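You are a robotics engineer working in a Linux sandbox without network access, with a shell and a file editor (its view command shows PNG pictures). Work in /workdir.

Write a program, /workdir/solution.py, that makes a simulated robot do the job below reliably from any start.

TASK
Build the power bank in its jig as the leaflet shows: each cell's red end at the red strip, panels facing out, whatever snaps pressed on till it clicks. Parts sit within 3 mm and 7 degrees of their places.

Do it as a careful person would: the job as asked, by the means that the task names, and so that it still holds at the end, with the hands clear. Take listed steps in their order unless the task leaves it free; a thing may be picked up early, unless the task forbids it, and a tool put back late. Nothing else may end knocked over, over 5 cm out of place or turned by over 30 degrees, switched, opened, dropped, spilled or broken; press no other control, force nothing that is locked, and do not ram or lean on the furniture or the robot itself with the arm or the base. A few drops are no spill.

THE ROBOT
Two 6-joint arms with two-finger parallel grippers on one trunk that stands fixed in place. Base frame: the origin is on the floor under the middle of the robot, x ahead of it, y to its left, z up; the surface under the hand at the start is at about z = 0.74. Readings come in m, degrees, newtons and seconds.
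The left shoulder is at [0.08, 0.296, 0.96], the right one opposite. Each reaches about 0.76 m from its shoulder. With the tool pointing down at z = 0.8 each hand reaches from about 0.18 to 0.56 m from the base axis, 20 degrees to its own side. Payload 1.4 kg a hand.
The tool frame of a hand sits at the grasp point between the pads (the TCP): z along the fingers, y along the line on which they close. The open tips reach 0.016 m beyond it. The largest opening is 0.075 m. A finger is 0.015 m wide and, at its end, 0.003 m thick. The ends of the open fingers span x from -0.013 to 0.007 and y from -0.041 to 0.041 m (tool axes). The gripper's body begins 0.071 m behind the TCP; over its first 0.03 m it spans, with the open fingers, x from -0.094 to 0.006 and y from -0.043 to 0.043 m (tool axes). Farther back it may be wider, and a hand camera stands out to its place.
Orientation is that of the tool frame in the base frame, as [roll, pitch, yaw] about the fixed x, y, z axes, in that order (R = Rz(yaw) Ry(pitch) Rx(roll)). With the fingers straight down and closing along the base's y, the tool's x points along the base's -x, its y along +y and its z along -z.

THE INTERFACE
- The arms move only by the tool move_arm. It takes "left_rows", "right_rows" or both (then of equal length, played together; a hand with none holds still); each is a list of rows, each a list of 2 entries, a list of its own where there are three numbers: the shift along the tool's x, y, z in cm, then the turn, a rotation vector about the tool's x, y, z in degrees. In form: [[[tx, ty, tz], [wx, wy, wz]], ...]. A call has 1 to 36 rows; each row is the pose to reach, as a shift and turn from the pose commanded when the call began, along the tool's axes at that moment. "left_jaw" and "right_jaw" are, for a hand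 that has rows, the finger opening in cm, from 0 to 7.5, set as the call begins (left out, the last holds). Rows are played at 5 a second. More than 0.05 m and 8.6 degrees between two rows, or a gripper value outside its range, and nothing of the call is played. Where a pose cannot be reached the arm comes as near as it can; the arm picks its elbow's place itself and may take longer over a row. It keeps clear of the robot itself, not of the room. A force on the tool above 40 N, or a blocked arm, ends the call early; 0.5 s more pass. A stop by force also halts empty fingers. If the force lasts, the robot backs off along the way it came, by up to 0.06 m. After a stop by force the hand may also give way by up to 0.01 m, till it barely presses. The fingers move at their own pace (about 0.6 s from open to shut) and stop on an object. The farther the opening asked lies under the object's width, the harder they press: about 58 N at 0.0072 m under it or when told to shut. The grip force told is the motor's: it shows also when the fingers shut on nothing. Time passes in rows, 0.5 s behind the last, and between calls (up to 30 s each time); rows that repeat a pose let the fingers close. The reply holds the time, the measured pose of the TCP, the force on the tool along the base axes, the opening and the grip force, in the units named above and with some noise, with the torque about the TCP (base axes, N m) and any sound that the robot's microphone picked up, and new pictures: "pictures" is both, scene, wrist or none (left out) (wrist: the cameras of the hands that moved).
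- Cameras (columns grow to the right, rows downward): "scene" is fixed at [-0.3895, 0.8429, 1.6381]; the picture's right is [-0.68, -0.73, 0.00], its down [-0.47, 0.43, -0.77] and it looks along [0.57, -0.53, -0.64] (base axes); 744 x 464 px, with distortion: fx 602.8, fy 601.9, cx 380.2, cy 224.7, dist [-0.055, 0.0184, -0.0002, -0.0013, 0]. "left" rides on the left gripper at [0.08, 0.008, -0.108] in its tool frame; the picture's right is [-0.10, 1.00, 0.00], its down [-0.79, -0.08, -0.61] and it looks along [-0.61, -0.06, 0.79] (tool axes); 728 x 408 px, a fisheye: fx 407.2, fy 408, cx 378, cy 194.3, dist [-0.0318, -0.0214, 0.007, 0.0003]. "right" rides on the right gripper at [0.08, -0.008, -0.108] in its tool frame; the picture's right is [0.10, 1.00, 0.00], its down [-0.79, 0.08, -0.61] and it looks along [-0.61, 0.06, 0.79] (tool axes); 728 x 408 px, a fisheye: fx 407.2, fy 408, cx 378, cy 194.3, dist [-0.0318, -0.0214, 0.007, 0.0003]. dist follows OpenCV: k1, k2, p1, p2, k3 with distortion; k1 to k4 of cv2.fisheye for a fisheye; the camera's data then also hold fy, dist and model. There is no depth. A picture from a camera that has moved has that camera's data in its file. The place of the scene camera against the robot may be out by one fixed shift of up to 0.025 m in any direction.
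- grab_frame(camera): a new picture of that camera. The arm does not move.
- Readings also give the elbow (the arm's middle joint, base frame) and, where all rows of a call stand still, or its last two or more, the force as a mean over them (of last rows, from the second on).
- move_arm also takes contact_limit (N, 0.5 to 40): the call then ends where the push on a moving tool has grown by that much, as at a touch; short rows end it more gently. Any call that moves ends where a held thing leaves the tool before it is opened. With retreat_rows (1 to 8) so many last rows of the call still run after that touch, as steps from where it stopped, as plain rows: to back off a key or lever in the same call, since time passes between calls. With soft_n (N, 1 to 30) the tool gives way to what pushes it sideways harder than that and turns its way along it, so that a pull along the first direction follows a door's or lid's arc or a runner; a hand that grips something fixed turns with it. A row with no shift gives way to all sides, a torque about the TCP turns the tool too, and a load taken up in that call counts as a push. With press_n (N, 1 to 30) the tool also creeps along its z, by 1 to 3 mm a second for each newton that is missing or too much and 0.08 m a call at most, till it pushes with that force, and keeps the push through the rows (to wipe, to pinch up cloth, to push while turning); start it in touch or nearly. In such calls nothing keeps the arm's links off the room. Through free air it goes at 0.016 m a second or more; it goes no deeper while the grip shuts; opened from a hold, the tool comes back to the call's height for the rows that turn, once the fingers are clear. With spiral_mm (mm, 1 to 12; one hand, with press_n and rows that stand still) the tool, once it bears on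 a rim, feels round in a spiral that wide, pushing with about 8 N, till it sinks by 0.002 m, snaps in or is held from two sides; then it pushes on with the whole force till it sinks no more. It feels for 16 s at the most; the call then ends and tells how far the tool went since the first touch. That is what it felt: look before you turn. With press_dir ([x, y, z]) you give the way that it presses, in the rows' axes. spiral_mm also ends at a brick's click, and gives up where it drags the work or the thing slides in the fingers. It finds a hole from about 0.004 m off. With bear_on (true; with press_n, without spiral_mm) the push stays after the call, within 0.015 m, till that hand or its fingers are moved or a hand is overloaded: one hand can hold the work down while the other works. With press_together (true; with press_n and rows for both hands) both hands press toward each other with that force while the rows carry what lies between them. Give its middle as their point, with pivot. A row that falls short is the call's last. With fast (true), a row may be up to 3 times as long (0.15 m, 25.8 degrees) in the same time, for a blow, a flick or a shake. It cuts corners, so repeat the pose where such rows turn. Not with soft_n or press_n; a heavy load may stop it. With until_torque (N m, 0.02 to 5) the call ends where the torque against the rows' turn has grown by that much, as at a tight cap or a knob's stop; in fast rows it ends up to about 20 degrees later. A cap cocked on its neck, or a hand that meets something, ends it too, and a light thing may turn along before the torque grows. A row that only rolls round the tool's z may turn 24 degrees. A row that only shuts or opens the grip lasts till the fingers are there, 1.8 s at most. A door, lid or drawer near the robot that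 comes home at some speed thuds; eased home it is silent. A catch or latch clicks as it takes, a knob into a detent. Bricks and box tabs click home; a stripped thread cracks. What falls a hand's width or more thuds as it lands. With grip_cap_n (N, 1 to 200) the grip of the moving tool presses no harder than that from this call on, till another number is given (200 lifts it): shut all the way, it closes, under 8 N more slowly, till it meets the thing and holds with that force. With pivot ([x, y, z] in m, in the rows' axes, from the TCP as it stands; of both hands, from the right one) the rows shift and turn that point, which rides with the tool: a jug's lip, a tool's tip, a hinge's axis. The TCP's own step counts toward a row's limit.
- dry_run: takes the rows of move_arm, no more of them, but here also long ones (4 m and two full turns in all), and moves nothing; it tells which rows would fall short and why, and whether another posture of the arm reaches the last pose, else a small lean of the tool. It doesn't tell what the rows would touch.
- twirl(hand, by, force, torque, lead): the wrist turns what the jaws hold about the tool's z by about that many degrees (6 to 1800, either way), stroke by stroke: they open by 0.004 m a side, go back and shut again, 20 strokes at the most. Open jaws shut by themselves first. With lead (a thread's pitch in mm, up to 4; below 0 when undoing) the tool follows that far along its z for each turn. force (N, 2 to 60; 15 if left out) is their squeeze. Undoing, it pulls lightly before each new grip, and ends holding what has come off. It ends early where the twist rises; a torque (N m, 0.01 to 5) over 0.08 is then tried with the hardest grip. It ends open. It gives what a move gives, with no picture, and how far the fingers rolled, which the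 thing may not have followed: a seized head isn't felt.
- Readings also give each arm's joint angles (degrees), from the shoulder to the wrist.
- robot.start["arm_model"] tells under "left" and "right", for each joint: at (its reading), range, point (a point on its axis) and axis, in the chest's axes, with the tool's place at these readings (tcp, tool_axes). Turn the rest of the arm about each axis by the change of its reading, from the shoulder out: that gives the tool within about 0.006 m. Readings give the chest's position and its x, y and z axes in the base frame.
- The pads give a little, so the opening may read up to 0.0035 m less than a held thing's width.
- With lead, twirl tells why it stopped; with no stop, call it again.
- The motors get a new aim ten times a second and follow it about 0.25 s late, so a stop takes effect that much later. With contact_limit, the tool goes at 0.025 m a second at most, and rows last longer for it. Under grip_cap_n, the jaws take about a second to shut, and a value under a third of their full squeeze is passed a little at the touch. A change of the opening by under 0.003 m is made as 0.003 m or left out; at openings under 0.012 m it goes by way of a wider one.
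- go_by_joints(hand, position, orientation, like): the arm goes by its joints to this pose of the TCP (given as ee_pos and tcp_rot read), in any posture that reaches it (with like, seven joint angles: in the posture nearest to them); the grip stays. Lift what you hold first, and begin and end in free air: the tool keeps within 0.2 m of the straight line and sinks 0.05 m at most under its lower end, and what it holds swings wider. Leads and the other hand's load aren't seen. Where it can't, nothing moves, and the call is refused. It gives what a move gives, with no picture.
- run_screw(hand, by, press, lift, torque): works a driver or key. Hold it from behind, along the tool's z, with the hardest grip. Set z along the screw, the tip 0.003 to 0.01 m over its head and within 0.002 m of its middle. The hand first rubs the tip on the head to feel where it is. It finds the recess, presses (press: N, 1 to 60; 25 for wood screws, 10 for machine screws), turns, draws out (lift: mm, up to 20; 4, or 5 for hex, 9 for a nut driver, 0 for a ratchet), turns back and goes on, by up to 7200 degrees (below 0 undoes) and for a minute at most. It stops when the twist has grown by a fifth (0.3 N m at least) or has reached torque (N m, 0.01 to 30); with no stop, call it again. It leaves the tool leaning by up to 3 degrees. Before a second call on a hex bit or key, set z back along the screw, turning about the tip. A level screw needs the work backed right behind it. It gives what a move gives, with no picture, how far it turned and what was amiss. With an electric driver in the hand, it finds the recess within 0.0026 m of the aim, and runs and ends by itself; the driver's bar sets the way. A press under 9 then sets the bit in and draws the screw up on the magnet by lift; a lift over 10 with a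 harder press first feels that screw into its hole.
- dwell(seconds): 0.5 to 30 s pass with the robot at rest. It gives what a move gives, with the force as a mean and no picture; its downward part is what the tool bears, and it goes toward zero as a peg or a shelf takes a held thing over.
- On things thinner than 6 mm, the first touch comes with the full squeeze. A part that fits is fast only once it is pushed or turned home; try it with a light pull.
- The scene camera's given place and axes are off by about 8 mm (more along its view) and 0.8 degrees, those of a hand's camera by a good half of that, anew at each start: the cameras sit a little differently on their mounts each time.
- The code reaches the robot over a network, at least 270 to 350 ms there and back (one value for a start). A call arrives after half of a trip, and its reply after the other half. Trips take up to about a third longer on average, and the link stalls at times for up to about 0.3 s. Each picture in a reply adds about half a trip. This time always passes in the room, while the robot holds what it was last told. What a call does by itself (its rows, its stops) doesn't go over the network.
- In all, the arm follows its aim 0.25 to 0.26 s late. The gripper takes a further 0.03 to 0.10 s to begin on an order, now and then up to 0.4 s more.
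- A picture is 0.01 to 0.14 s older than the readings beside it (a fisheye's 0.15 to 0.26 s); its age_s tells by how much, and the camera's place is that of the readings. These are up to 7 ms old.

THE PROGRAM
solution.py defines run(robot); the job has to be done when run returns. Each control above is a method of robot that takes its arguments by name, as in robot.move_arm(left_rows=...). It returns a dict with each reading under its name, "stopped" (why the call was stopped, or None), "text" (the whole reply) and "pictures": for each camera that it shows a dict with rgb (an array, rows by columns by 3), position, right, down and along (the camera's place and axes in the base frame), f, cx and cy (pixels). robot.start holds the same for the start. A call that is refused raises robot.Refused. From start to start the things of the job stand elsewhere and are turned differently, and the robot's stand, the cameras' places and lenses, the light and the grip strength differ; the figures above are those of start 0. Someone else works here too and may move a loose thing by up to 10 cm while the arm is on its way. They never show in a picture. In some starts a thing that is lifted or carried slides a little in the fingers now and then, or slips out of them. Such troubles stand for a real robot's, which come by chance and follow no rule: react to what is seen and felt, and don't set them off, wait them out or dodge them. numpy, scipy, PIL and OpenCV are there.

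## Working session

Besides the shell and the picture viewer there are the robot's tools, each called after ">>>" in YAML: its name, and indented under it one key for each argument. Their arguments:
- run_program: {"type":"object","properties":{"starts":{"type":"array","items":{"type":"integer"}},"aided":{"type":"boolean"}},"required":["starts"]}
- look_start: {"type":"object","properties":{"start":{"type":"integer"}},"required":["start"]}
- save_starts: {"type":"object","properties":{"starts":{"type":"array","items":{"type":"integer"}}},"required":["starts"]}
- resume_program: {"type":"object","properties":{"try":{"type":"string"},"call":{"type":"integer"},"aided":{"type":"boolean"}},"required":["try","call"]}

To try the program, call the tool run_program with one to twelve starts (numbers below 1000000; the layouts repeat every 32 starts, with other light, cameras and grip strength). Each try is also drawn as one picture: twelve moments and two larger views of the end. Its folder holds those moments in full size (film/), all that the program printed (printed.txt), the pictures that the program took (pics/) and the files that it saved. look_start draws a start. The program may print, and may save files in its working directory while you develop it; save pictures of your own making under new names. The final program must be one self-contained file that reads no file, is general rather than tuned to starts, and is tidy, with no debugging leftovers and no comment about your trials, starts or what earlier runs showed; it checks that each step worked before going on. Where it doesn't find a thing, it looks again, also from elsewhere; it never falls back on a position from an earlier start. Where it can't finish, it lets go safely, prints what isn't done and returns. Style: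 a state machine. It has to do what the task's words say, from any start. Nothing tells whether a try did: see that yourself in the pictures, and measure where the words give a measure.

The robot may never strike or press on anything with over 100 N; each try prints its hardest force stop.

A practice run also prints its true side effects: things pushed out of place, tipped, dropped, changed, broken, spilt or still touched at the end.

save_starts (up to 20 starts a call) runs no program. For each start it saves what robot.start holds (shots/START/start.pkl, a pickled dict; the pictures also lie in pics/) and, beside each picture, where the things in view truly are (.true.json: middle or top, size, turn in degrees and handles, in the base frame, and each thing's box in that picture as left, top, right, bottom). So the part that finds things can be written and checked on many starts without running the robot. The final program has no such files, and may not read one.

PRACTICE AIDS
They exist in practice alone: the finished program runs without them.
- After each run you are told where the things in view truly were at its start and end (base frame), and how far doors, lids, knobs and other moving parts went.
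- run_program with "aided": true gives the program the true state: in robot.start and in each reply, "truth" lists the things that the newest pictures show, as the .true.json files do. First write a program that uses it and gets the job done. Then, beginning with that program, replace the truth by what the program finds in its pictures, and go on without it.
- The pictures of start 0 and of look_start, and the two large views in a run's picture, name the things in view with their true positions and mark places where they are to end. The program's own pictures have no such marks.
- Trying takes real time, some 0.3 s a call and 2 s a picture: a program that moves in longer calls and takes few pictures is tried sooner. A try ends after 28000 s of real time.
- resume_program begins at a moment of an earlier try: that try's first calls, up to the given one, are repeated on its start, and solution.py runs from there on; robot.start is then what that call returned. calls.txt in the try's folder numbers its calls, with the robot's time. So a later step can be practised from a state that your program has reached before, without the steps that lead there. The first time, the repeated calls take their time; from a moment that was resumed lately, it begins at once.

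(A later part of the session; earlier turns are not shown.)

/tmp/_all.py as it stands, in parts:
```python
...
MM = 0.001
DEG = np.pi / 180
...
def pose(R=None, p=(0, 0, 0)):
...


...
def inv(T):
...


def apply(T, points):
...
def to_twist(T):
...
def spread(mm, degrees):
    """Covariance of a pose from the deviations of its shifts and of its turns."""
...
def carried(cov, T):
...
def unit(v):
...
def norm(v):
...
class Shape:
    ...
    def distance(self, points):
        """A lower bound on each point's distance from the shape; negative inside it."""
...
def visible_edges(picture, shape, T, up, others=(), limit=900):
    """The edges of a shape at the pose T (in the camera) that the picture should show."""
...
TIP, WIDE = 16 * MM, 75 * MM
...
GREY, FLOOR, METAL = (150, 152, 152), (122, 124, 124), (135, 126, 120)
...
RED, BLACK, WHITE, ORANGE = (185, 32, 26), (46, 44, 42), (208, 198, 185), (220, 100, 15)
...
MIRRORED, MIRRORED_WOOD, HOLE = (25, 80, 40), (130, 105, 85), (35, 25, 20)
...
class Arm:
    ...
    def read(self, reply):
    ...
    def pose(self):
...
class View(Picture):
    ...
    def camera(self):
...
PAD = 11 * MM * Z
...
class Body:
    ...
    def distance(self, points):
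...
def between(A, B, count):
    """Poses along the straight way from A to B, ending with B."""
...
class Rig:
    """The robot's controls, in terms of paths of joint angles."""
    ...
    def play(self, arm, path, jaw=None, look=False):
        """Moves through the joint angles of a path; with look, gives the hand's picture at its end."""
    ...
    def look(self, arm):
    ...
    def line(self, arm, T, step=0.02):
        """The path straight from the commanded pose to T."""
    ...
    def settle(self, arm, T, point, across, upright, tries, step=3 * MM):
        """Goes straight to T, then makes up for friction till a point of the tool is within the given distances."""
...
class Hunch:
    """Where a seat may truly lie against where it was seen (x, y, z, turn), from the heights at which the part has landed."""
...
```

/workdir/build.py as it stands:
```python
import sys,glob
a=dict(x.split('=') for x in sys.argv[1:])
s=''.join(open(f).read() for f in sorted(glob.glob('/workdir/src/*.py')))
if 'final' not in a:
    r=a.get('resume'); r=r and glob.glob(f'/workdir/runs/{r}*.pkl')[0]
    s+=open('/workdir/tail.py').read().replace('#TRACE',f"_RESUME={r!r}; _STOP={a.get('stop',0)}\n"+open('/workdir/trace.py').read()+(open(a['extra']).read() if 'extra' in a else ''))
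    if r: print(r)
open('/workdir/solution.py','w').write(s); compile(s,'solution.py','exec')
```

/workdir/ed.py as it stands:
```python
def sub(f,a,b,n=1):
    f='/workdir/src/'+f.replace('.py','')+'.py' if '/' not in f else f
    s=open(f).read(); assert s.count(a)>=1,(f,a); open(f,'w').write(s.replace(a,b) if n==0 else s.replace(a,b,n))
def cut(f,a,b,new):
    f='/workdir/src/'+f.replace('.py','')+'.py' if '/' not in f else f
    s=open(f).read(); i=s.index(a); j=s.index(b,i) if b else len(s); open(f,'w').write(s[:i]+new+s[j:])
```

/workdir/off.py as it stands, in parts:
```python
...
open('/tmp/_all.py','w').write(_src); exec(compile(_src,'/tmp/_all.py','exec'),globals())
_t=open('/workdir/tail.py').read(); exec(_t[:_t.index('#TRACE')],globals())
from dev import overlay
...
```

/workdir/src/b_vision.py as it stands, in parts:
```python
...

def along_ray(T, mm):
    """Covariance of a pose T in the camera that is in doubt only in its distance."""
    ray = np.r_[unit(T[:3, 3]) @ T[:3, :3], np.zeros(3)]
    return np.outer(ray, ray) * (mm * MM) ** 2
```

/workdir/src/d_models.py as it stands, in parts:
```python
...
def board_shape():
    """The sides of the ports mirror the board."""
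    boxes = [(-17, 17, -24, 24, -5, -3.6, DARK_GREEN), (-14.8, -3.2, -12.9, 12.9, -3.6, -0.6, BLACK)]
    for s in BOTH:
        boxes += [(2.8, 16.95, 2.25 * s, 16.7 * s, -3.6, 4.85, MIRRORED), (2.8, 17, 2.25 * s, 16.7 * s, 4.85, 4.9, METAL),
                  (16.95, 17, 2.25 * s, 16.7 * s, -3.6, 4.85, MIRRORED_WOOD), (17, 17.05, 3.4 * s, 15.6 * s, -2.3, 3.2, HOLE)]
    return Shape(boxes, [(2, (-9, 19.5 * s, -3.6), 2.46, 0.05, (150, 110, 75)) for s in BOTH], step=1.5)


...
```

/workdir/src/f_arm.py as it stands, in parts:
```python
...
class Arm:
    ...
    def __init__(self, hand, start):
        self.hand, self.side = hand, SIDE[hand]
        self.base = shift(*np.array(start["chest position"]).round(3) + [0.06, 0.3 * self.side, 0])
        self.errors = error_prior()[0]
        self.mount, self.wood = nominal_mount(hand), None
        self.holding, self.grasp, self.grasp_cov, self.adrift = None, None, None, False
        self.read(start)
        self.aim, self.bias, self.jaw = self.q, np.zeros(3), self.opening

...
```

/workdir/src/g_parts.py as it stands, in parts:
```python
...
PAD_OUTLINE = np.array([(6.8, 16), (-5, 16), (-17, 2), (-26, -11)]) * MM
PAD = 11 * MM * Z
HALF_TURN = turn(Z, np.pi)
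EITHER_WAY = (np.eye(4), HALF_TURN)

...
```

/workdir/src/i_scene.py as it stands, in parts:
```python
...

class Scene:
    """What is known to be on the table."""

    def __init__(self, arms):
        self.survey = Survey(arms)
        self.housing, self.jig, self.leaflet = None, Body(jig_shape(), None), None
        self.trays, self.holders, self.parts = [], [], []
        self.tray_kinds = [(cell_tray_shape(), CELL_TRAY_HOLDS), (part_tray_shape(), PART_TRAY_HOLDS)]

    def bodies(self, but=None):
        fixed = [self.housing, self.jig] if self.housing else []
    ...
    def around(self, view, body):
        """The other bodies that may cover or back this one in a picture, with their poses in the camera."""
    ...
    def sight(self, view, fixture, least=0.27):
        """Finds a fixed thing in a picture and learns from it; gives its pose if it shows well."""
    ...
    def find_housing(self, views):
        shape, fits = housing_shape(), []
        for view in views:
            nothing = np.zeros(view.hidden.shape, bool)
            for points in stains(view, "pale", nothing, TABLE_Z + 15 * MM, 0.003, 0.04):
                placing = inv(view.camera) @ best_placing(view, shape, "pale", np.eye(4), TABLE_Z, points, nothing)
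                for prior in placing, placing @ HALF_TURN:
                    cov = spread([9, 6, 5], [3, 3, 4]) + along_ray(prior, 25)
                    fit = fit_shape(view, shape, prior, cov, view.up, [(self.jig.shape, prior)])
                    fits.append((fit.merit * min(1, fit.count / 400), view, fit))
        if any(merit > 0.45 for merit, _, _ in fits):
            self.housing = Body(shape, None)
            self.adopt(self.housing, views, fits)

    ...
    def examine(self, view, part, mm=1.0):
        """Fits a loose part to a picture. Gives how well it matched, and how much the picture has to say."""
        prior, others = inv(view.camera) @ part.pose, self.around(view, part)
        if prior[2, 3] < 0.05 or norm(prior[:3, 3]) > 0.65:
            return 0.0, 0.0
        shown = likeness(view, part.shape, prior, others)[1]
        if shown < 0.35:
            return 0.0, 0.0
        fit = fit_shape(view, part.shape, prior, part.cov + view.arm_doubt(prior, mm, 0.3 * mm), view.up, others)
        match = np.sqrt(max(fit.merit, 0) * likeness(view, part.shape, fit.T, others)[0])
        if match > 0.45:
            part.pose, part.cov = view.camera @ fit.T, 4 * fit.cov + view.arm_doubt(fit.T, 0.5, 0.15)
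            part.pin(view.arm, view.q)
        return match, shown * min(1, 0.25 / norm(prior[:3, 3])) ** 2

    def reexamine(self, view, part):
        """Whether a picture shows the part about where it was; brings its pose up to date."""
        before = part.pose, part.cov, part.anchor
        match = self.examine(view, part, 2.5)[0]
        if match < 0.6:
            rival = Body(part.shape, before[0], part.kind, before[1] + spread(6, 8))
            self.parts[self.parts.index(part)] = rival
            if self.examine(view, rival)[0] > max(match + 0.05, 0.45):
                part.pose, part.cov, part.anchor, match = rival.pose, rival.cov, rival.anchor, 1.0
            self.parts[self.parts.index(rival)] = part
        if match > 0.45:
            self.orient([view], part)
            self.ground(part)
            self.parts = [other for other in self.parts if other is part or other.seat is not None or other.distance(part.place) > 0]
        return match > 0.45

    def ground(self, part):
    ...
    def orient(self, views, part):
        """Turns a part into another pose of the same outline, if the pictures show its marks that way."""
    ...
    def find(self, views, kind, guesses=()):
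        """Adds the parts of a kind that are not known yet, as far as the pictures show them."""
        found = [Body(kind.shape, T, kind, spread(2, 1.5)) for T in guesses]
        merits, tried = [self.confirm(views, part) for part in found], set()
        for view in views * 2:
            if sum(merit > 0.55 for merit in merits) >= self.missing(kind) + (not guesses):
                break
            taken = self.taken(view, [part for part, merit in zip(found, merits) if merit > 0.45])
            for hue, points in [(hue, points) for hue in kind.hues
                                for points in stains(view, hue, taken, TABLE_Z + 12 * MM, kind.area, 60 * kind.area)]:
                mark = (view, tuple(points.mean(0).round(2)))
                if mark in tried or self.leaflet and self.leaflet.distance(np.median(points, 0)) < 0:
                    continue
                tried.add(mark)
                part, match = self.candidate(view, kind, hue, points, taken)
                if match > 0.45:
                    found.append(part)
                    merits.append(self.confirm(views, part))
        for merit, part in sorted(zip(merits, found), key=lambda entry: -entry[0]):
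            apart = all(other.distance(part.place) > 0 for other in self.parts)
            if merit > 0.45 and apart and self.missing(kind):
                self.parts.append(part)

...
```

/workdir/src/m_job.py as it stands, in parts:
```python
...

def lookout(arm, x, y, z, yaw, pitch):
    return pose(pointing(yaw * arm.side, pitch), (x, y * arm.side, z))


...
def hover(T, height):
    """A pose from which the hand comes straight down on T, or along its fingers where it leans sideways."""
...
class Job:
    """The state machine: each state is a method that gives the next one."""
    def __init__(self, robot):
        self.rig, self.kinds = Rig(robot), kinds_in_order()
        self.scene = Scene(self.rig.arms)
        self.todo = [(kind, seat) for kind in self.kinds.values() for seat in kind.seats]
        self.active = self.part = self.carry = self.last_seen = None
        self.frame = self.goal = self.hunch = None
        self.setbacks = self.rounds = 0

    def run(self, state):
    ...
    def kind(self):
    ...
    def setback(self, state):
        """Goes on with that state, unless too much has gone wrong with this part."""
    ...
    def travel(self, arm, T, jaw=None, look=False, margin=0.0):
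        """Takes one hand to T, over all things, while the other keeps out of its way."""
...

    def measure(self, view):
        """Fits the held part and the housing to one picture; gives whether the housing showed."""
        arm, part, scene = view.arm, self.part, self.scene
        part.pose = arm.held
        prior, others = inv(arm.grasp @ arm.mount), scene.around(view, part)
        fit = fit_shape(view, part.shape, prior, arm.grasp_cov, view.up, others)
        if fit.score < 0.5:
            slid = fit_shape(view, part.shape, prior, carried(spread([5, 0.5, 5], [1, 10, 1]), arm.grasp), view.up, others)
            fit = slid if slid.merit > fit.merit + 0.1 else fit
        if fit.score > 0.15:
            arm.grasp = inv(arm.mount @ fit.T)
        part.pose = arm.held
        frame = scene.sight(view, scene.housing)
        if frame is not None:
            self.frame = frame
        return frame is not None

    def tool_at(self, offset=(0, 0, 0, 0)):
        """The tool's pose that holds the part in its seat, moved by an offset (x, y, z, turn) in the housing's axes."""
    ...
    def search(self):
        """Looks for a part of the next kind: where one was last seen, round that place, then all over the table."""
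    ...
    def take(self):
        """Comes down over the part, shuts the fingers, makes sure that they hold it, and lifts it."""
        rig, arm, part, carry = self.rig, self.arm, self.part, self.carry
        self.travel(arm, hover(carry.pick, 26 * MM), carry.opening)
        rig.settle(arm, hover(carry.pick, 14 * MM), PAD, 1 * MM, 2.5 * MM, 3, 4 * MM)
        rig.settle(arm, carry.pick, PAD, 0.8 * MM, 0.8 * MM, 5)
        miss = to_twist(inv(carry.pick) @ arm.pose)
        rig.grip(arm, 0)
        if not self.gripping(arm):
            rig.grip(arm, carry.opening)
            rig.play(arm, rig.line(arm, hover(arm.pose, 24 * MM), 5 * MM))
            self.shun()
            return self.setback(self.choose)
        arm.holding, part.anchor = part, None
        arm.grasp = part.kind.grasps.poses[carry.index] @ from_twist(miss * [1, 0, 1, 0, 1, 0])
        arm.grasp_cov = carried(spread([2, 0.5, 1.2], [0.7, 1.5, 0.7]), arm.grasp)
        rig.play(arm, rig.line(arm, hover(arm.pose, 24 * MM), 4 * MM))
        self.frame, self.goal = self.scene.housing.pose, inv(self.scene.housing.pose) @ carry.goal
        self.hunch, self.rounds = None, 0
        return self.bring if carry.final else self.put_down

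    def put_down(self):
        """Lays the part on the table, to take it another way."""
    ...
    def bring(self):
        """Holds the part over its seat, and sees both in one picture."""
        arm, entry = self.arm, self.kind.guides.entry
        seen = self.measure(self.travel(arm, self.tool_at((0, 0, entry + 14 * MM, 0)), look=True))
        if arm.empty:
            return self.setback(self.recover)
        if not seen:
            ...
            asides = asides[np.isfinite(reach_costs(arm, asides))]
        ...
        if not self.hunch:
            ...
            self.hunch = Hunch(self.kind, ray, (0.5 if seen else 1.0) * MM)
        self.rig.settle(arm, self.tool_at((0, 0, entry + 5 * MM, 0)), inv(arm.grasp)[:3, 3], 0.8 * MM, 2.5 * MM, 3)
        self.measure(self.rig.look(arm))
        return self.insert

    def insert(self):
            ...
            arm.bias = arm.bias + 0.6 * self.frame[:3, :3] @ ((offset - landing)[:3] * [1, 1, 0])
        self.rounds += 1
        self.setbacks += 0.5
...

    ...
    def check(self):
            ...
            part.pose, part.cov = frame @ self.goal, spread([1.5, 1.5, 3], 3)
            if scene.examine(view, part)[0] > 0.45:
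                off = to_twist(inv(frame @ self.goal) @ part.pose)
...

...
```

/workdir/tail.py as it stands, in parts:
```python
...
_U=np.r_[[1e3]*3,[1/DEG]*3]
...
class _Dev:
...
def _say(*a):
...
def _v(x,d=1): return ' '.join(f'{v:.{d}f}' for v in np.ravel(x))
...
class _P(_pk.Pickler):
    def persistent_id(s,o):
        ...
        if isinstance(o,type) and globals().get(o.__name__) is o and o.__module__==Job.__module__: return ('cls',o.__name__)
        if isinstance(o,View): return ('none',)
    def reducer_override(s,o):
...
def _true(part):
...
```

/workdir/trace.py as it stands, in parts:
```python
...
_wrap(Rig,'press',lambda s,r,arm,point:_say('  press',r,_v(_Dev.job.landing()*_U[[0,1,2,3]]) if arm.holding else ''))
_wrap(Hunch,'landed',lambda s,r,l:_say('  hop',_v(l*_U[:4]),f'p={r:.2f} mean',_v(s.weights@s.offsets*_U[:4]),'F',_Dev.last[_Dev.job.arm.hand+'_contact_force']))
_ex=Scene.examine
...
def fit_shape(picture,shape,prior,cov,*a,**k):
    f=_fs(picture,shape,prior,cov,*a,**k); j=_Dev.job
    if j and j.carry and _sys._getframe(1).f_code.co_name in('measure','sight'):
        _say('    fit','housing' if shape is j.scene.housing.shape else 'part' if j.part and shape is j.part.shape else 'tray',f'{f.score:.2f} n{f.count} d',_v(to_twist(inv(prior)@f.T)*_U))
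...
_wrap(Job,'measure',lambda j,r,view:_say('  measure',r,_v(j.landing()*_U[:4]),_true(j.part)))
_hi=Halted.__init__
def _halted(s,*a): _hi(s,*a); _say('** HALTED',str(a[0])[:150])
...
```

```bash
cd /workdir; python3 - <<'E'
from ed import *
sub('d_models','(-14.8, -3.2, -12.9, 12.9, -3.6, -0.6, BLACK)','(-14.85, -3.2, -13, 13, -3.6, -0.9, BLACK)')
sub('d_models','-3.6, 4.85, MIRRORED), (2.8, 17, 2.25 * s, 16.7 * s, 4.85, 4.9, METAL),','-3.6, 4.65, MIRRORED), (2.8, 17, 2.25 * s, 16.7 * s, 4.65, 4.7, METAL),')
sub('d_models','-3.6, 4.85, MIRRORED_WOOD), (17, 17.05, 3.4 * s, 15.6 * s, -2.3, 3.2, HOLE)','-3.6, 4.65, MIRRORED_WOOD), (17, 17.05, 3.4 * s, 15.6 * s, -2, 3.2, HOLE)')
sub('d_models','(2, (-9, 19.5 * s, -3.6), 2.46','(2, (-8.85, 19.5 * s, -3.6), 2.46')
sub('b_vision','''def along_ray(''','''def support(picture, shape, T, up, others):
    """How well a picture bears out a shape at just that pose."""
    edges = visible_edges(picture, shape, T, up, others)
    if not len(edges.points):
        return 0.0
    offsets, merits = edges.search(picture, 4)
    return (merits * np.exp(-0.5 * (offsets / 1.2) ** 2)).max(1).sum() / (len(offsets) + 20)


def along_ray(''')
sub('f_arm','self.holding, self.grasp, self.grasp_cov, self.adrift = None, None, None, False','self.holding, self.grasp, self.adrift = None, None, False')
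cut('m_job','    def measure(self, view):','        frame = scene.sight(view, scene.housing)\n        if frame is not None:\n            self.frame','''    def gauge(self, view):
        """Finds how the part sits in the fingers. Since things behind it may mislead, a change has to suit
        the picture before as well; and since the hand shades the part, no shading is expected."""
        arm, shape, flat = view.arm, self.part.shape, np.zeros(3)
        self.part.pose = arm.held
        prior, others = inv(arm.grasp @ arm.mount), self.scene.around(view, self.part)
        self.glances = self.glances[-1:] + [(view, others)]
        near = fit_shape(view, shape, prior, carried(GRASP_DOUBT, arm.grasp), flat, others)
        choices = [(prior, 1.1), (between(prior, near.T, 2)[0], 1.07), (near.T, 1.0)]
        if near.score < 0.5 and len(self.glances) > 1:
            slid = fit_shape(view, shape, prior, carried(SLIDE_DOUBT, arm.grasp), flat, others).T
            if shape.distance(apply(inv(arm.mount @ slid), PAD_POINTS)).min() < 0:
                choices.append((slid, 0.6))
        merits = [trust * sum(0.05 + support(picture, shape, T, flat, behind) for picture, behind in self.glances)
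                  for T, trust in choices]
        arm.grasp = inv(arm.mount @ choices[np.argmax(merits)][0])
        self.part.pose = arm.held

    def measure(self, view):
        """Fits the held part and the housing to one picture; gives whether the housing showed."""
        scene = self.scene
        self.gauge(view)
''')
sub('m_job','''        arm.grasp_cov = carried(spread([2, 0.5, 1.2], [0.7, 1.5, 0.7]), arm.grasp)
        rig.play(arm, rig.line(arm, hover(arm.pose, 24 * MM), 4 * MM))
        self.frame, self.goal = self.scene.housing.pose, inv(self.scene.housing.pose) @ carry.goal
        self.hunch, self.rounds = None, 0
''','''        self.frame, self.goal = self.scene.housing.pose, inv(self.scene.housing.pose) @ carry.goal
        self.hunch, self.rounds, self.glances = None, 0, []
        path = rig.line(arm, hover(arm.pose, 24 * MM), 4 * MM) + rig.line(arm, hover(arm.pose, 45 * MM))[-1:] * 3
        self.gauge(rig.play(arm, path, look=True))
''')
sub('m_job','''        self.setbacks = self.rounds = 0
''','''        self.setbacks, self.rounds, self.glances = 0, 0, []
''')
sub('m_job','''

def lookout(''','''GRASP_DOUBT = spread([1.8, 0.4, 1.3], [0.7, 1.8, 0.7])
SLIDE_DOUBT = spread([5, 0.5, 5], [1, 10, 1])


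def lookout(''')
sub('g_parts','PAD = 11 * MM * Z\n','PAD = 11 * MM * Z\nPAD_POINTS = np.array([(x, 0, z) for x in (-5, 0, 5) for z in (2, 9, 15)]) * MM\n')
sub('m_job','''        self.rig.settle(arm, self.tool_at((0, 0, entry + 5 * MM, 0)), inv(arm.grasp)[:3, 3], 0.8 * MM, 2.5 * MM, 3)
        self.measure(self.rig.look(arm))
        return self.insert''','''        grasp = arm.grasp
        self.rig.settle(arm, self.tool_at((0, 0, entry + 6 * MM, 0)), inv(grasp)[:3, 3], 0.8 * MM, 2.5 * MM, 3)
        self.measure(self.rig.look(arm))
        return self.insert if np.abs(apply(inv(grasp) @ arm.grasp, PAD) - PAD).max() < 3 * MM else self.setback(self.bring)''')
cut('m_job','            if scene.examine(view, part)[0] > 0.45:','                    self.rounds += 1','''            if scene.examine(view, part)[0] > FAIR:
                off = to_twist(inv(frame @ self.goal) @ part.pose)
                ray = unit(apply(inv(part.pose), view.camera[:3, 3]))
                off[:3] -= ray * np.clip(ray @ off[:3], -2.5 * MM, 2.5 * MM)
                off[3:] -= 0 if part.kind.axle is None else part.kind.axle * (part.kind.axle @ off[3:])
                if norm(off[:3]) < 2.2 * MM and norm(off[3:]) < 5 * DEG:
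''')
sub('i_scene','''        if match > 0.45:
            part.pose, part.cov = view.camera''','''        if match > FAIR:
            part.pose, part.cov = view.camera''')
sub('i_scene','> max(match + 0.05, 0.45):','> max(match + 0.08, GOOD):')
sub('i_scene','''        if match > 0.45:
            self.orient([view], part)''','''        if match > FAIR:
            self.orient([view], part)''')
sub('i_scene','        return match > 0.45\n','        return match > FAIR\n')
sub('i_scene','> 0.45 for merit, _, _ in fits','> 0.450 for merit, _, _ in fits')
s=open('src/i_scene.py').read().replace('match > 0.45','match > GOOD').replace('merit > 0.45]','merit > GOOD]').replace('merit > 0.45 and','merit > GOOD and').replace('0.450','0.45')
s=s.replace('\n\nclass Scene:','FAIR, GOOD = 0.38, 0.45     # matches that do for a part where it is expected, and for a new find\n\n\nclass Scene:',1)
open('src/i_scene.py','w').write(s)
sub('/workdir/trace.py',"in('measure','sight')","in('gauge','sight')")
sub('/workdir/trace.py',"_hi=Halted","""_g=Job.gauge
def _gauge(j,view):
    g=view.arm.grasp; _g(j,view); _say('   gauge d',_v(to_twist(g@inv(view.arm.grasp))*_U),_true(j.part) if _sys._getframe(1).f_code.co_name=='take' else '')
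Job.gauge=_gauge
_hb=Hunch.best
def _best(s):
    s.last=_hb(s); return s.last
Hunch.best=_best
_hi=Halted""")
sub('/workdir/trace.py',"_say('  hop',_v(l*_U[:4]),","_say('  hop',_v(s.last[:2]*1e3),'->',_v(l*_U[:4]),")
sub('/workdir/tail.py',"if isinstance(o,View): return ('none',)","if isinstance(o,View) and not any(o is g[0] for g in getattr(_Dev.job,'glances',[])): return ('none',)")
E
sed -n 1,12p src/i_scene.py; sed -n 1,14p src/m_job.py
cat > ex/late.py <<'E'
def _setup(job):
    if len(job.todo)>9: job.todo=job.todo[8:]
    if not hasattr(job,'glances'): job.glances=[]
_pr=Rig.press
def _press(s,arm,point):
    r=_pr(s,arm,point); j=_Dev.job
    if arm.holding:
        s.look(arm); _say('  after press',_true(j.part))
        if not r and j.rounds>=3: _say('  ACCEPT without click'); return True
    return r
Rig.press=_press
_rl=Job.release
def release(j):
    _rl(j); return j.check if j.kind.guides.snap!='held' else j.peek
Job.release=release
def peek(j):
    j.travel(j.arm, hover(j.tool_at(), 50 * MM), WIDE, True); _say('  peek',_true(j.part)); return j.tick_off
Job.peek=peek
E
(python3 tfind.py 0 1 2 3 4 5 > /tmp/a.txt & python3 tfind.py 6 7 8 9 10 11 > /tmp/b.txt; wait; cat /tmp/a.txt /tmp/b.txt)
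```

```text
CELL_TRAY_HOLDS = [("red strip", 0, 0, 17), ("black strip", 0, -46, 17)]
PART_TRAY_HOLDS = [("bar", 5, 75, 18.3), ("bar", 5, 123, 18.3), ("port panel", -65, 0, 20.3), ("circuit board", 0, 0, 20.7),
                   ("lamp panel", -115, 0, 20.3)]
FAIR, GOOD = 0.38, 0.45     # matches that do for a part where it is expected, and for a new find


class Scene:
    """What is known to be on the table."""

    def __init__(self, arms):


# ---------------------------------------------------------------- the job

# Where each hand looks from: x, distance from the middle line, z, turn outward, lean, opening.
LOOKOUTS = [(0.27, 0.39, 0.97, 24, -5, WIDE), (0.24, 0.26, 0.95, -10, -20, 0.045), (0.36, 0.18, 0.97, -10, -3, 0),
            (0.44, 0.18, 0.93, -3, 25, 0), (0.40, 0.50, 0.95, -20, 8, 0)]
SEARCH_GRID = [np.array([x, y, TABLE_Z]) for x in (0.27, 0.44, 0.61) for y in np.arange(-0.54, 0.64, 0.195)]
MOST_SETBACKS = 10          # with any one part
HOPS = 5                    # between two looks at the seat
GRASP_DOUBT = spread([1.8, 0.4, 1.3], [0.7, 1.8, 0.7])
SLIDE_DOUBT = spread([5, 0.5, 5], [1, 10, 1])


009_start1 46s lid2 bar3 bar3 cell3 cell3 cell2 cell3 cell3 cell4 red 3 blac3 port3 circ2 lamp3 disp2 butt2 MISSING []
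009_start2 46s lid3 bar4 bar5 cell2 cell2 cell1 cell3 cell3 cell4 red 3 blac2 port4 circ3 lamp4 disp6 butt3 MISSING []
009_start6 50s lid3 bar1 bar1 cell3 cell2 cell2 cell2 cell3 cell3 red 2 blac2 port1 circ1 lamp2 disp1 butt2 MISSING []
009_start9 40s lid2 bar3 bar2 cell1 cell1 cell3 cell4 cell1 cell3 red 4 blac4 port2 circ2 lamp2 disp0 butt3 MISSING []
009_start13 49s lid2 bar2 bar2 cell3 cell3 cell4 cell4 cell3 cell4 red 6 blac5 port2 circ1 lamp2 disp2 butt3 MISSING []
009_start16 37s lid3 bar3 bar2 cell4 cell6 cell6 cell6 cell5 cell6 red 6 blac6 port4 circ1 lamp3 disp2 butt1 MISSING []
009_start17 39s lid2 bar4 bar4 cell3 cell2 cell3 cell5 cell4 cell6 red 3 blac3 port4 circ3 lamp3 disp2 butt3 MISSING []
009_start20 47s lid3 bar3 bar5 cell1 cell3 cell1 cell1 cell2 cell2 red 2 blac2 port1 circ4 lamp3 disp5 butt4 MISSING []
009_start24 43s lid3 bar5 bar4 cell3 cell4 cell3 cell3 cell3 cell8 red 3 blac3 port8 circ4 lamp4 disp5 butt5 MISSING []
009_start30 45s lid2 bar3 bar3 cell2 cell2 cell0 cell2 cell1 cell2 red 1 blac1 port2 circ2 lamp3 disp2 butt6 MISSING []
007_start0 42s lid2 bar3 bar4 cell5 cell5 cell4 cell4 cell3 cell3 red 3 blac3 port2 circ3 lamp3 butt5 MISSING ['display']
007_start25 41s lid3 bar5 bar5 cell4 cell4 cell5 cell3 cell5 cell5 red 3 blac3 port6 circ5 lamp4 disp6 butt5 MISSING []
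```

```bash
cd /workdir; python3 build.py extra=ex/late.py
```

```text
(no output)
```

>>> run_program:
  starts: [3,1,17,16]
  aided: true

```text
start 3: the program ran to its end; ended at 574 s after 208 calls; force stops 0; side effects: none; picture: runs/018_start3/film.png
truly, at the start (base frame, m): black contact strip middle [0.483, 0.3, 0.757], turned -90.0 degrees; red contact strip middle [0.529, 0.3, 0.757], turned -90.0 degrees; white lamp panel middle [0.448, -0.23, 0.76], turned -96.0 degrees; orange port panel middle [0.443, -0.28, 0.76], turned -96.0 degrees; green circuit board middle [0.436, -0.344, 0.761], turned -96.0 degrees; green cell middle [0.35, 0.509, 0.749], turned -149.0 degrees; green cell middle [0.306, 0.373, 0.749], turned 71.0 degrees; green cell middle [0.409, 0.324, 0.758], turned -90.0 degrees; green cell middle [0.364, 0.251, 0.756], turned -100.0 degrees; green cell middle [0.409, 0.228, 0.758], turned -90.0 degrees; green cell middle [0.433, 0.177, 0.76], turned 136.0 degrees; charge display middle [0.301, -0.354, 0.747], turned 71.0 degrees; yellow cell bar middle [0.51, -0.357, 0.758], turned -96.0 degrees; yellow cell bar middle [0.558, -0.362, 0.758], turned -96.0 degrees; power bank lid middle [0.591, -0.005, 0.762], turned -90.0 degrees; red lamp button middle [0.53, -0.159, 0.745], turned -11.0 degrees
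truly, at the end (base frame, m): black contact strip middle [0.483, 0.3, 0.757], turned -90.0 degrees; red contact strip middle [0.529, 0.3, 0.757], turned -90.0 degrees; white lamp panel middle [0.422, 0.094, 0.761], turned -90.0 degrees; orange port panel middle [0.422, -0.113, 0.761], turned -90.0 degrees; green cell middle [0.35, 0.509, 0.749], turned -149.0 degrees; green cell middle [0.306, 0.373, 0.749], turned 71.0 degrees; green cell middle [0.409, 0.324, 0.758], turned -90.0 degrees; green cell middle [0.364, 0.251, 0.756], turned -100.0 degrees; green cell middle [0.409, 0.228, 0.758], turned -90.0 degrees; green cell middle [0.433, 0.177, 0.76], turned 136.0 degrees; power bank lid middle [0.422, -0.01, 0.782], turned -90.0 degrees; red lamp button middle [0.422, 0.068, 0.783], turned 173.0 degrees; kit board middle [0.489, -0.355, 0.748], turned -96.0 degrees; cell board middle [0.463, 0.3, 0.747], turned -90.0 degrees
The power bank is built.

start 1: the program ran to its end; ended at 467 s after 189 calls; force stops 0; side effects: none; picture: runs/018_start1/film.png
truly, at the start (base frame, m): black contact strip middle [0.533, 0.4, 0.757], turned -90.0 degrees; red contact strip middle [0.579, 0.4, 0.757], turned -90.0 degrees; white lamp panel middle [0.326, -0.162, 0.76], turned -68.0 degrees; orange port panel middle [0.344, -0.209, 0.76], turned -68.0 degrees; green circuit board middle [0.368, -0.269, 0.761], turned -68.0 degrees; green cell middle [0.534, 0.631, 0.749], turned -112.0 degrees; green cell middle [0.459, 0.472, 0.758], turned -90.0 degrees; green cell middle [0.405, 0.424, 0.755], turned 95.0 degrees; green cell middle [0.245, 0.233, 0.749], turned -32.0 degrees; green cell middle [0.459, 0.328, 0.758], turned -90.0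 degrees; green cell middle [0.449, 0.242, 0.751], turned -105.0 degrees; charge display middle [0.344, -0.237, 0.755], turned -66.0 degrees; yellow cell bar middle [0.44, -0.246, 0.758], turned -68.0 degrees; yellow cell bar middle [0.484, -0.229, 0.758], turned -68.0 degrees; power bank lid middle [0.615, 0.125, 0.762], turned -94.0 degrees; red lamp button middle [0.36, -0.039, 0.745], turned 41.0 degrees
truly, at the end (base frame, m): black contact strip middle [0.533, 0.4, 0.757], turned -90.0 degrees; red contact strip middle [0.579, 0.4, 0.757], turned -90.0 degrees; white lamp panel middle [0.471, 0.192, 0.762], turned -90.0 degrees; orange port panel middle [0.471, -0.014, 0.761], turned -90.0 degrees; green cell middle [0.534, 0.631, 0.749], turned -112.0 degrees; green cell middle [0.245, 0.233, 0.749], turned -32.0 degrees; green cell middle [0.459, 0.328, 0.758], turned -90.0 degrees; green cell middle [0.449, 0.242, 0.751], turned -105.0 degrees; power bank lid middle [0.471, 0.09, 0.782], turned -90.0 degrees; red lamp button middle [0.471, 0.168, 0.783], turned -33.0 degrees; cell board middle [0.513, 0.4, 0.747], turned -90.0 degrees; kit board middle [0.42, -0.255, 0.748], turned -68.0 degrees
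The power bank is built.

start 17: the program ran to its end; ended at 859 s after 310 calls; force stops 0; side effects: none; picture: runs/018_start17/film.png
truly, at the start (base frame, m): black contact strip middle [0.533, 0.3, 0.757], turned -90.0 degrees; red contact strip middle [0.579, 0.3, 0.757], turned -90.0 degrees; white lamp panel middle [0.472, -0.193, 0.76], turned -90.0 degrees; orange port panel middle [0.472, -0.243, 0.76], turned -90.0 degrees; green circuit board middle [0.472, -0.308, 0.761], turned -90.0 degrees; green cell middle [0.383, 0.512, 0.749], turned 155.0 degrees; green cell middle [0.292, 0.265, 0.749], turned 33.0 degrees; green cell middle [0.449, 0.343, 0.757], turned -89.0 degrees; green cell middle [0.362, 0.322, 0.749], turned -43.0 degrees; green cell middle [0.459, 0.228, 0.758], turned -90.0 degrees; green cell middle [0.446, 0.132, 0.752], turned -119.0 degrees; charge display middle [0.337, -0.338, 0.747], turned -177.0 degrees; yellow cell bar middle [0.547, -0.314, 0.758], turned -90.0 degrees; yellow cell bar middle [0.595, -0.314, 0.758], turned -90.0 degrees; power bank lid middle [0.625, -0.034, 0.762], turned 88.0 degrees; red lamp button middle [0.294, -0.25, 0.745], turned 168.0 degrees
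truly, at the end (base frame, m): black contact strip middle [0.533, 0.3, 0.757], turned -90.0 degrees; red contact strip middle [0.579, 0.3, 0.757], turned -90.0 degrees; orange port panel middle [0.472, -0.112, 0.761], turned -90.0 degrees; green cell middle [0.383, 0.512, 0.749], turned 155.0 degrees; green cell middle [0.292, 0.265, 0.749], turned 33.0 degrees; green cell middle [0.449, 0.343, 0.757], turned -89.0 degrees; green cell middle [0.362, 0.322, 0.749], turned -43.0 degrees; green cell middle [0.459, 0.228, 0.758], turned -90.0 degrees; green cell middle [0.446, 0.132, 0.752], turned -119.0 degrees; power bank lid middle [0.472, -0.009, 0.782], turned -90.0 degrees; red lamp button middle [0.294, -0.25, 0.745], turned 168.0 degrees; cell board middle [0.513, 0.3, 0.747], turned -90.0 degrees; kit board middle [0.526, -0.314, 0.748], turned -90.0 degrees
Not done: button

start 16: the program ran to its end; ended at 785 s after 304 calls; force stops 0; side effects: pb lamp is still touched; picture: runs/018_start16/film.png
truly, at the start (base frame, m): black contact strip middle [0.534, 0.298, 0.757], turned -88.0 degrees; red contact strip middle [0.58, 0.299, 0.757], turned -88.0 degrees; white lamp panel middle [0.394, -0.198, 0.76], turned -78.0 degrees; orange port panel middle [0.405, -0.247, 0.76], turned -78.0 degrees; green circuit board middle [0.418, -0.31, 0.761], turned -78.0 degrees; green cell middle [0.226, 0.366, 0.749], turned 65.0 degrees; green cell middle [0.458, 0.368, 0.758], turned -88.0 degrees; green cell middle [0.519, 0.302, 0.757], turned -6.0 degrees; green cell middle [0.402, 0.271, 0.754], turned -90.0 degrees; green cell middle [0.486, 0.198, 0.757], turned -107.0 degrees; green cell middle [0.314, 0.162, 0.749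], turned -92.0 degrees; charge display middle [0.422, -0.473, 0.747], turned -49.0 degrees; yellow cell bar middle [0.493, -0.3, 0.758], turned -78.0 degrees; yellow cell bar middle [0.54, -0.289, 0.758], turned -78.0 degrees; power bank lid middle [0.578, -0.01, 0.762], turned -82.0 degrees; red lamp button middle [0.228, -0.404, 0.745], turned 31.0 degrees
truly, at the end (base frame, m): black contact strip middle [0.534, 0.298, 0.757], turned -88.0 degrees; red contact strip middle [0.58, 0.299, 0.757], turned -88.0 degrees; white lamp panel middle [0.282, -0.006, 0.777], turned -93.0 degrees; orange port panel middle [0.405, -0.247, 0.76], turned -78.0 degrees; green circuit board middle [0.422, -0.09, 0.758], turned -90.0 degrees; green cell middle [0.226, 0.365, 0.749], turned 65.0 degrees; green cell middle [0.458, 0.368, 0.758], turned -88.0 degrees; green cell middle [0.519, 0.302, 0.757], turned -6.0 degrees; green cell middle [0.402, 0.271, 0.754], turned -90.0 degrees; green cell middle [0.486, 0.198, 0.757], turned -107.0 degrees; green cell middle [0.314, 0.162, 0.749], turned -92.0 degrees; charge display middle [0.422, -0.081, 0.764], turned 89.0 degrees; yellow cell bar middle [0.493, -0.3, 0.758], turned -78.0 degrees; yellow cell bar middle [0.54, -0.289, 0.758], turned -78.0 degrees; power bank lid middle [0.578, -0.01, 0.762], turned -82.0 degrees; red lamp button middle [0.228, -0.404, 0.745], turned 31.0 degrees
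Not done: lamp panel, port panel, bar, bar, lid, button
```

```bash
cd /workdir; for s in 3 1; do echo == $s; grep -v "fit \|settle\|reexam\|CHOOSE\|grip \|gauge" runs/018_start$s/trace.txt | cut -c1-125 | sed 's/ mean.*//; s/(est.*//' ; done
```

```text
== 3
[14] overview 418.9 -10.2 740.0 trays 2 missing [] 36s
[15] inspect circuit board right cost 0.6 final roll -1 pitch -1 at 9 0 14 open 42.4 true 436 -344 761 y-96 t0 
[22]   measure True 0.3 0.6 21.9 0.1 true 422 -91 781 y-90 t1 
[25]   measure True -0.6 0.5 10.9 -0.0 true 423 -91 770 y-90 t1 
[26]   hop 0.0 -0.0 -> -1.8 0.6 -1.2 -0.0 p=0.84
[30]   check 0.45 0.76 d -0.2 0.5 0.7 0.7 -0.5 0.0 true 422 -89 758 y-90 t0 
[30] DONE 7 left
[31] inspect display right cost 0.5 final roll 0 pitch 8 at 1 -0 15 open 41.0 true 301 -354 747 y71 t0 
[41]   measure True -2.0 0.7 16.2 0.3 true 423 -79 781 y90 t1 
[44]   measure True -0.1 -0.8 5.8 0.1 true 421 -81 770 y90 t2 
[45]   hop 0.0 -0.0 -> -1.1 0.3 0.2 0.0 p=0.66
[46]    !! heard: snap
[46]   press True -2.2 -0.5 0.1 0.1
[47]   after press true 422 -81 764 y90 t1 
[51]   peek true 422 -81 764 y90 t0 
[51] DONE 6 left
[52] inspect lamp panel right cost 0.7 final roll 1 pitch 21 at 0 -4 19 open 17.6 true 448 -230 760 y-96 t0 
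[59]   measure True -1.1 -1.8 31.4 0.4 true 420 94 792 y-89 t1 
[62]   measure True -1.5 -1.3 18.1 0.2 true 420 95 779 y-89 t1 
[63]   hop 0.0 -0.0 -> -0.0 0.6 2.8 0.1 p=0.99
[67]   check 0.77 0.74 d 0.0 -1.0 1.5 -0.1 -0.1 0.1 true 422 93 761 y-90 t0 
[67] DONE 5 left
[68] inspect port panel right cost 0.3 final roll -2 pitch 1 at 0 0 18 open 17.6 true 443 -280 760 y-96 t0 
[75]   measure True 2.7 1.4 28.9 -0.0 true 424 -117 789 y-90 t1 
[78]   measure True 1.4 -0.1 16.6 -0.0 true 422 -115 777 y-90 t1 
[79]   hop 0.0 -0.0 -> 0.2 1.2 10.9 0.1 p=0.00
[80]   hop 0.0 -0.3 -> 0.2 -1.9 10.6 0.1 p=0.00
[81]   hop -0.0 -0.2 -> -0.5 0.9 10.9 -0.0 p=0.00
[82]   hop 0.1 -0.3 -> 0.2 -0.5 1.5 -0.0 p=1.00
[86]   check 0.49 0.63 d -0.2 -1.3 2.2 -1.4 -0.5 0.3 true 421 -114 761 y-90 t0 
[86] DONE 4 left
[88] inspect bar right cost 0.0 final roll 10 pitch 0 at 0 0 13 open 26.0 true 510 -357 758 y-96 t0 
[97]   measure True 0.5 1.8 22.0 0.0 true 407 7 793 y90 t10 
[99]   measure True -0.4 0.6 12.7 0.2 true 406 8 783 y90 t10 
[100]   hop 0.0 -0.0 -> 2.2 -1.2 2.6 -0.0 p=0.03
[101]   hop -0.4 -0.1 -> 0.0 -0.0 0.9 0.1 p=0.85
[102]    !! heard: snap
[102]   press True 0.3 1.6 -0.1 -0.0
[103]   after press true 406 8 770 y90 t0 
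[107]   peek true 406 8 770 y90 t0 
[107] DONE 3 left
[109] inspect bar right cost 0.0 final roll 13 pitch -1 at 0 0 13 open 26.0 true 558 -363 758 y-96 t0 
[121]   measure True 1.1 0.5 19.8 -0.1 true 438 4 791 y90 t11 
[124]   measure True 0.1 1.5 11.2 0.1 true 439 5 782 y90 t11 
[125]   hop 0.0 -0.0 -> 2.2 -1.5 3.3 0.1 p=0.01
[126]   hop -0.2 -0.0 -> -1.6 1.6 2.0 0.1 p=0.03
[127]   hop -0.5 -0.1 -> -0.5 -1.5 2.7 0.1 p=0.00
[128]   hop -0.5 -0.0 -> -0.5 1.9 1.5 -0.1 p=0.02
[129]   hop -0.6 -0.1 -> -0.4 -0.6 3.3 0.0 p=0.00
[129] ** insert -> bring setbacks 0.5 true 436 6 774 y89 t1 
[130]   measure True 0.7 -2.9 16.5 -0.2 true 435 5 787 y89 t1 
[133]   measure True -0.7 -1.1 9.8 -0.3 true 437 6 781 y89 t1 
[134]   hop -0.5 0.3 -> -0.1 1.0 2.8 -0.3 p=0.00
[135]   hop -0.6 0.0 -> -0.8 1.4 2.8 -0.3 p=0.00
[136]   hop -0.5 0.1 -> 0.1 -0.1 2.8 -0.2 p=0.00
[137]   hop -0.8 0.3 -> -0.2 0.4 3.0 -0.2 p=0.00
[138]   hop -1.2 -0.2 -> 0.6 -1.7 2.9 -0.1 p=0.00
[138] ** insert -> bring setbacks 1.0 true 437 3 774 y90 t0 
[139]   measure True 0.2 1.7 20.1 -0.0 true 439 5 791 y90 t1 
[143]   measure True 3.2 -2.3 3.4 -0.1 true 436 2 775 y90 t0 
[144]   hop -0.9 0.2 -> -2.4 2.5 2.8 -0.0 p=0.00
[145]   hop -1.1 0.0 -> -1.2 0.5 2.0 0.1 p=0.02
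[146]   hop -1.2 -0.2 -> -1.4 1.5 0.6 -0.1 p=0.78
[147]    !! heard: snap
[147]   press True -1.6 0.6 -1.4 -0.1
[148]   after press true 439 7 770 y90 t0 
[152]   peek true 439 7 770 y90 t0 
[152] DONE 2 left
[156] inspect lid left cost 1.4 final roll 15 pitch 20 at -4 0 24 open 28.5 true 591 -5 762 y-90 t0 
[169]   measure False -2.6 -1.6 23.5 0.2 true 422 -7 806 y-90 t1 
[170]   measure True -2.9 -77.7 39.4 0.0 true 346 -7 822 y-90 t1 
[175]   measure False -0.5 0.2 19.2 0.2 true 422 -11 802 y-90 t0 
[176]   hop -0.0 -0.0 -> 0.4 0.5 0.2 0.2 p=0.90
[178]    !! heard: snap
[178]   press True -0.9 -0.8 -2.0 0.3
[179]   after press true 422 -10 782 y-90 t0 
[183]   peek true 422 -10 782 y-90 t0 
[183] DONE 1 left
[187] inspect button right cost 0.4 final roll 1 pitch 1 at 1 0 16 open 28.7 true 530 -159 745 y-11 t0 
[197]   measure True 1.7 1.3 24.2 -0.6 true 423 67 807 y173 t1 
[199]   measure True 0.8 -0.1 13.7 -0.2 true 422 68 796 y173 t1 
[200]   hop 0.0 0.0 -> -0.2 0.5 1.5 -0.1 p=0.89
[201]    !! heard: snap
[201]   press True -0.3 0.3 0.9 -0.2
[202]   after press true 422 69 783 y173 t2 
[206]   peek true 422 68 783 y173 t0 
[206] DONE 0 left
== 1
[14] overview 469.6 89.9 740.0 trays 2 missing [] 33s
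[15] inspect circuit board right cost 0.7 final roll 0 pitch 5 at 10 0 15 open 42.4 true 368 -269 761 y-68 t0 
[22]   measure True 1.4 -1.1 23.2 0.3 true 471 8 781 y-90 t2 
[25]   measure True 1.1 -1.1 8.3 -0.1 true 471 9 767 y-90 t1 
[26]   hop 0.0 -0.0 -> -0.2 0.3 -0.5 -0.2 p=0.96
[30]   check 0.48 0.75 d -0.5 0.3 0.2 -0.1 -1.6 0.0 true 472 10 758 y-90 t0 
[30] DONE 7 left
[31] inspect display right cost 0.6 final roll 1 pitch 14 at 2 -0 12 open 41.0 true 344 -237 755 y-66 t0 
[39]   measure True 1.1 2.6 19.2 -0.3 true 474 19 782 y90 t1 
[43]   measure True 1.2 -0.5 2.6 -0.2 true 471 19 766 y90 t2 
[44]   hop 0.0 -0.0 -> -0.2 0.0 1.3 -0.2 p=0.71
[45]    !! heard: snap
[45]   press True 1.9 0.2 0.8 -0.3
[46]   after press true 471 20 764 y90 t1 
[50]   peek true 471 19 764 y90 t0 
[50] DONE 6 left
[52] inspect lamp panel left cost 0.1 final roll -8 pitch 0 at 0 0 18 open 17.6 true 326 -162 760 y-68 t0 
[62]   measure True 1.0 -0.5 29.1 0.3 true 472 192 790 y-90 t0 
[65]   measure True 1.1 -0.0 17.3 0.2 true 472 192 778 y-90 t0 
[66]   hop 0.0 -0.0 -> 0.3 1.2 10.2 0.2 p=0.00
[67]   hop -0.0 -0.0 -> -0.6 -1.2 10.5 0.0 p=0.00
[68]   hop 0.0 0.0 -> 0.8 1.0 9.7 -0.1 p=0.00
[69]   hop -0.0 0.0 -> -0.7 1.5 3.0 0.1 p=0.97
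[73]   check 0.82 0.76 d 0.2 -0.7 2.4 -1.0 -1.8 -0.6 true 473 193 761 y-90 t0 
[73] DONE 5 left
[75] inspect port panel right cost 0.3 final roll 0 pitch 7 at 0 -1 18 open 17.6 true 344 -210 760 y-68 t0 
[83]   measure True 0.2 0.7 27.8 0.1 true 472 -14 789 y-89 t1 
[87]   measure True 0.3 0.4 15.9 0.1 true 472 -14 777 y-89 t1 
[88]   hop 0.0 -0.0 -> -0.5 0.1 3.6 0.2 p=0.98
[92]   check 0.50 0.68 d 0.1 -2.2 3.1 -1.1 0.2 0.5 true 471 -13 761 y-89 t0 
[92] DONE 4 left
[93] inspect bar right cost 0.9 final roll 2 pitch 22 at 24 0 15 open 26.0 true 440 -247 758 y-68 t0 
[105]   measure True 2.8 2.5 19.7 -0.5 true 458 104 792 y90 t2 
[109]   measure True 1.3 -1.0 6.4 -0.1 true 455 105 778 y90 t2 
[110]   hop 0.0 -0.0 -> -1.6 0.5 0.5 -0.2 p=0.64
[111]    !! heard: snap
[111]   press True -0.8 0.9 -1.1 -0.3
[112]   after press true 456 108 770 y90 t0 
[116]   peek true 456 108 770 y90 t0 
[116] DONE 3 left
[118] inspect bar right cost 1.7 final roll 1 pitch 28 at 25 0 15 open 26.0 true 484 -230 758 y-68 t0 
[128]   measure True 5.0 -0.3 14.9 -0.5 true 488 101 787 y89 t1 
[132]   measure True 0.8 -1.2 5.3 -0.2 true 487 105 778 y90 t2 
[133]   hop 0.0 -0.0 -> -1.4 0.5 0.2 -0.2 p=0.78
[134]    !! heard: snap
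[134]   press True 0.8 0.6 -2.5 -0.6
[135]   after press true 487 107 770 y90 t0 
[139]   peek true 487 107 770 y90 t0 
[139] DONE 2 left
[141] inspect lid left cost 0.8 final roll -15 pitch -7 at -1 0 23 open 28.5 true 615 125 762 y-94 t0 
[153]   measure False -3.1 -0.1 26.4 -0.0 true 472 95 808 y-90 t1 
[154]   measure True -4.9 -77.4 38.6 0.1 true 395 94 821 y-90 t1 
[159]   measure False 0.1 -0.3 17.9 0.1 true 471 88 801 y-90 t1 
[160]   hop 0.0 -0.0 -> 0.7 1.8 0.5 0.2 p=0.70
[162]    !! heard: snap
[162]   press True -1.6 -1.0 -1.5 0.5
[163]   after press true 471 89 782 y-90 t0 
[167]   peek true 471 89 782 y-90 t0 
[167] DONE 1 left
[170] inspect button left cost 0.4 final roll 0 pitch 1 at 1 0 14 open 28.7 true 360 -39 745 y41 t0 
[178]   measure True 2.0 1.7 23.9 -0.0 true 473 166 808 y-33 t1 
[181]   measure True 0.0 -0.2 10.7 0.1 true 471 168 795 y-33 t1 
[182]   hop -0.0 -0.0 -> 0.1 0.7 -0.1 0.1 p=0.95
[183]    !! heard: snap
[183]   press True 2.0 -0.0 -0.9 -0.3
[184]   after press true 471 168 783 y-33 t0 
[188]   peek true 471 168 783 y-33 t0 
[188] DONE 0 left
```

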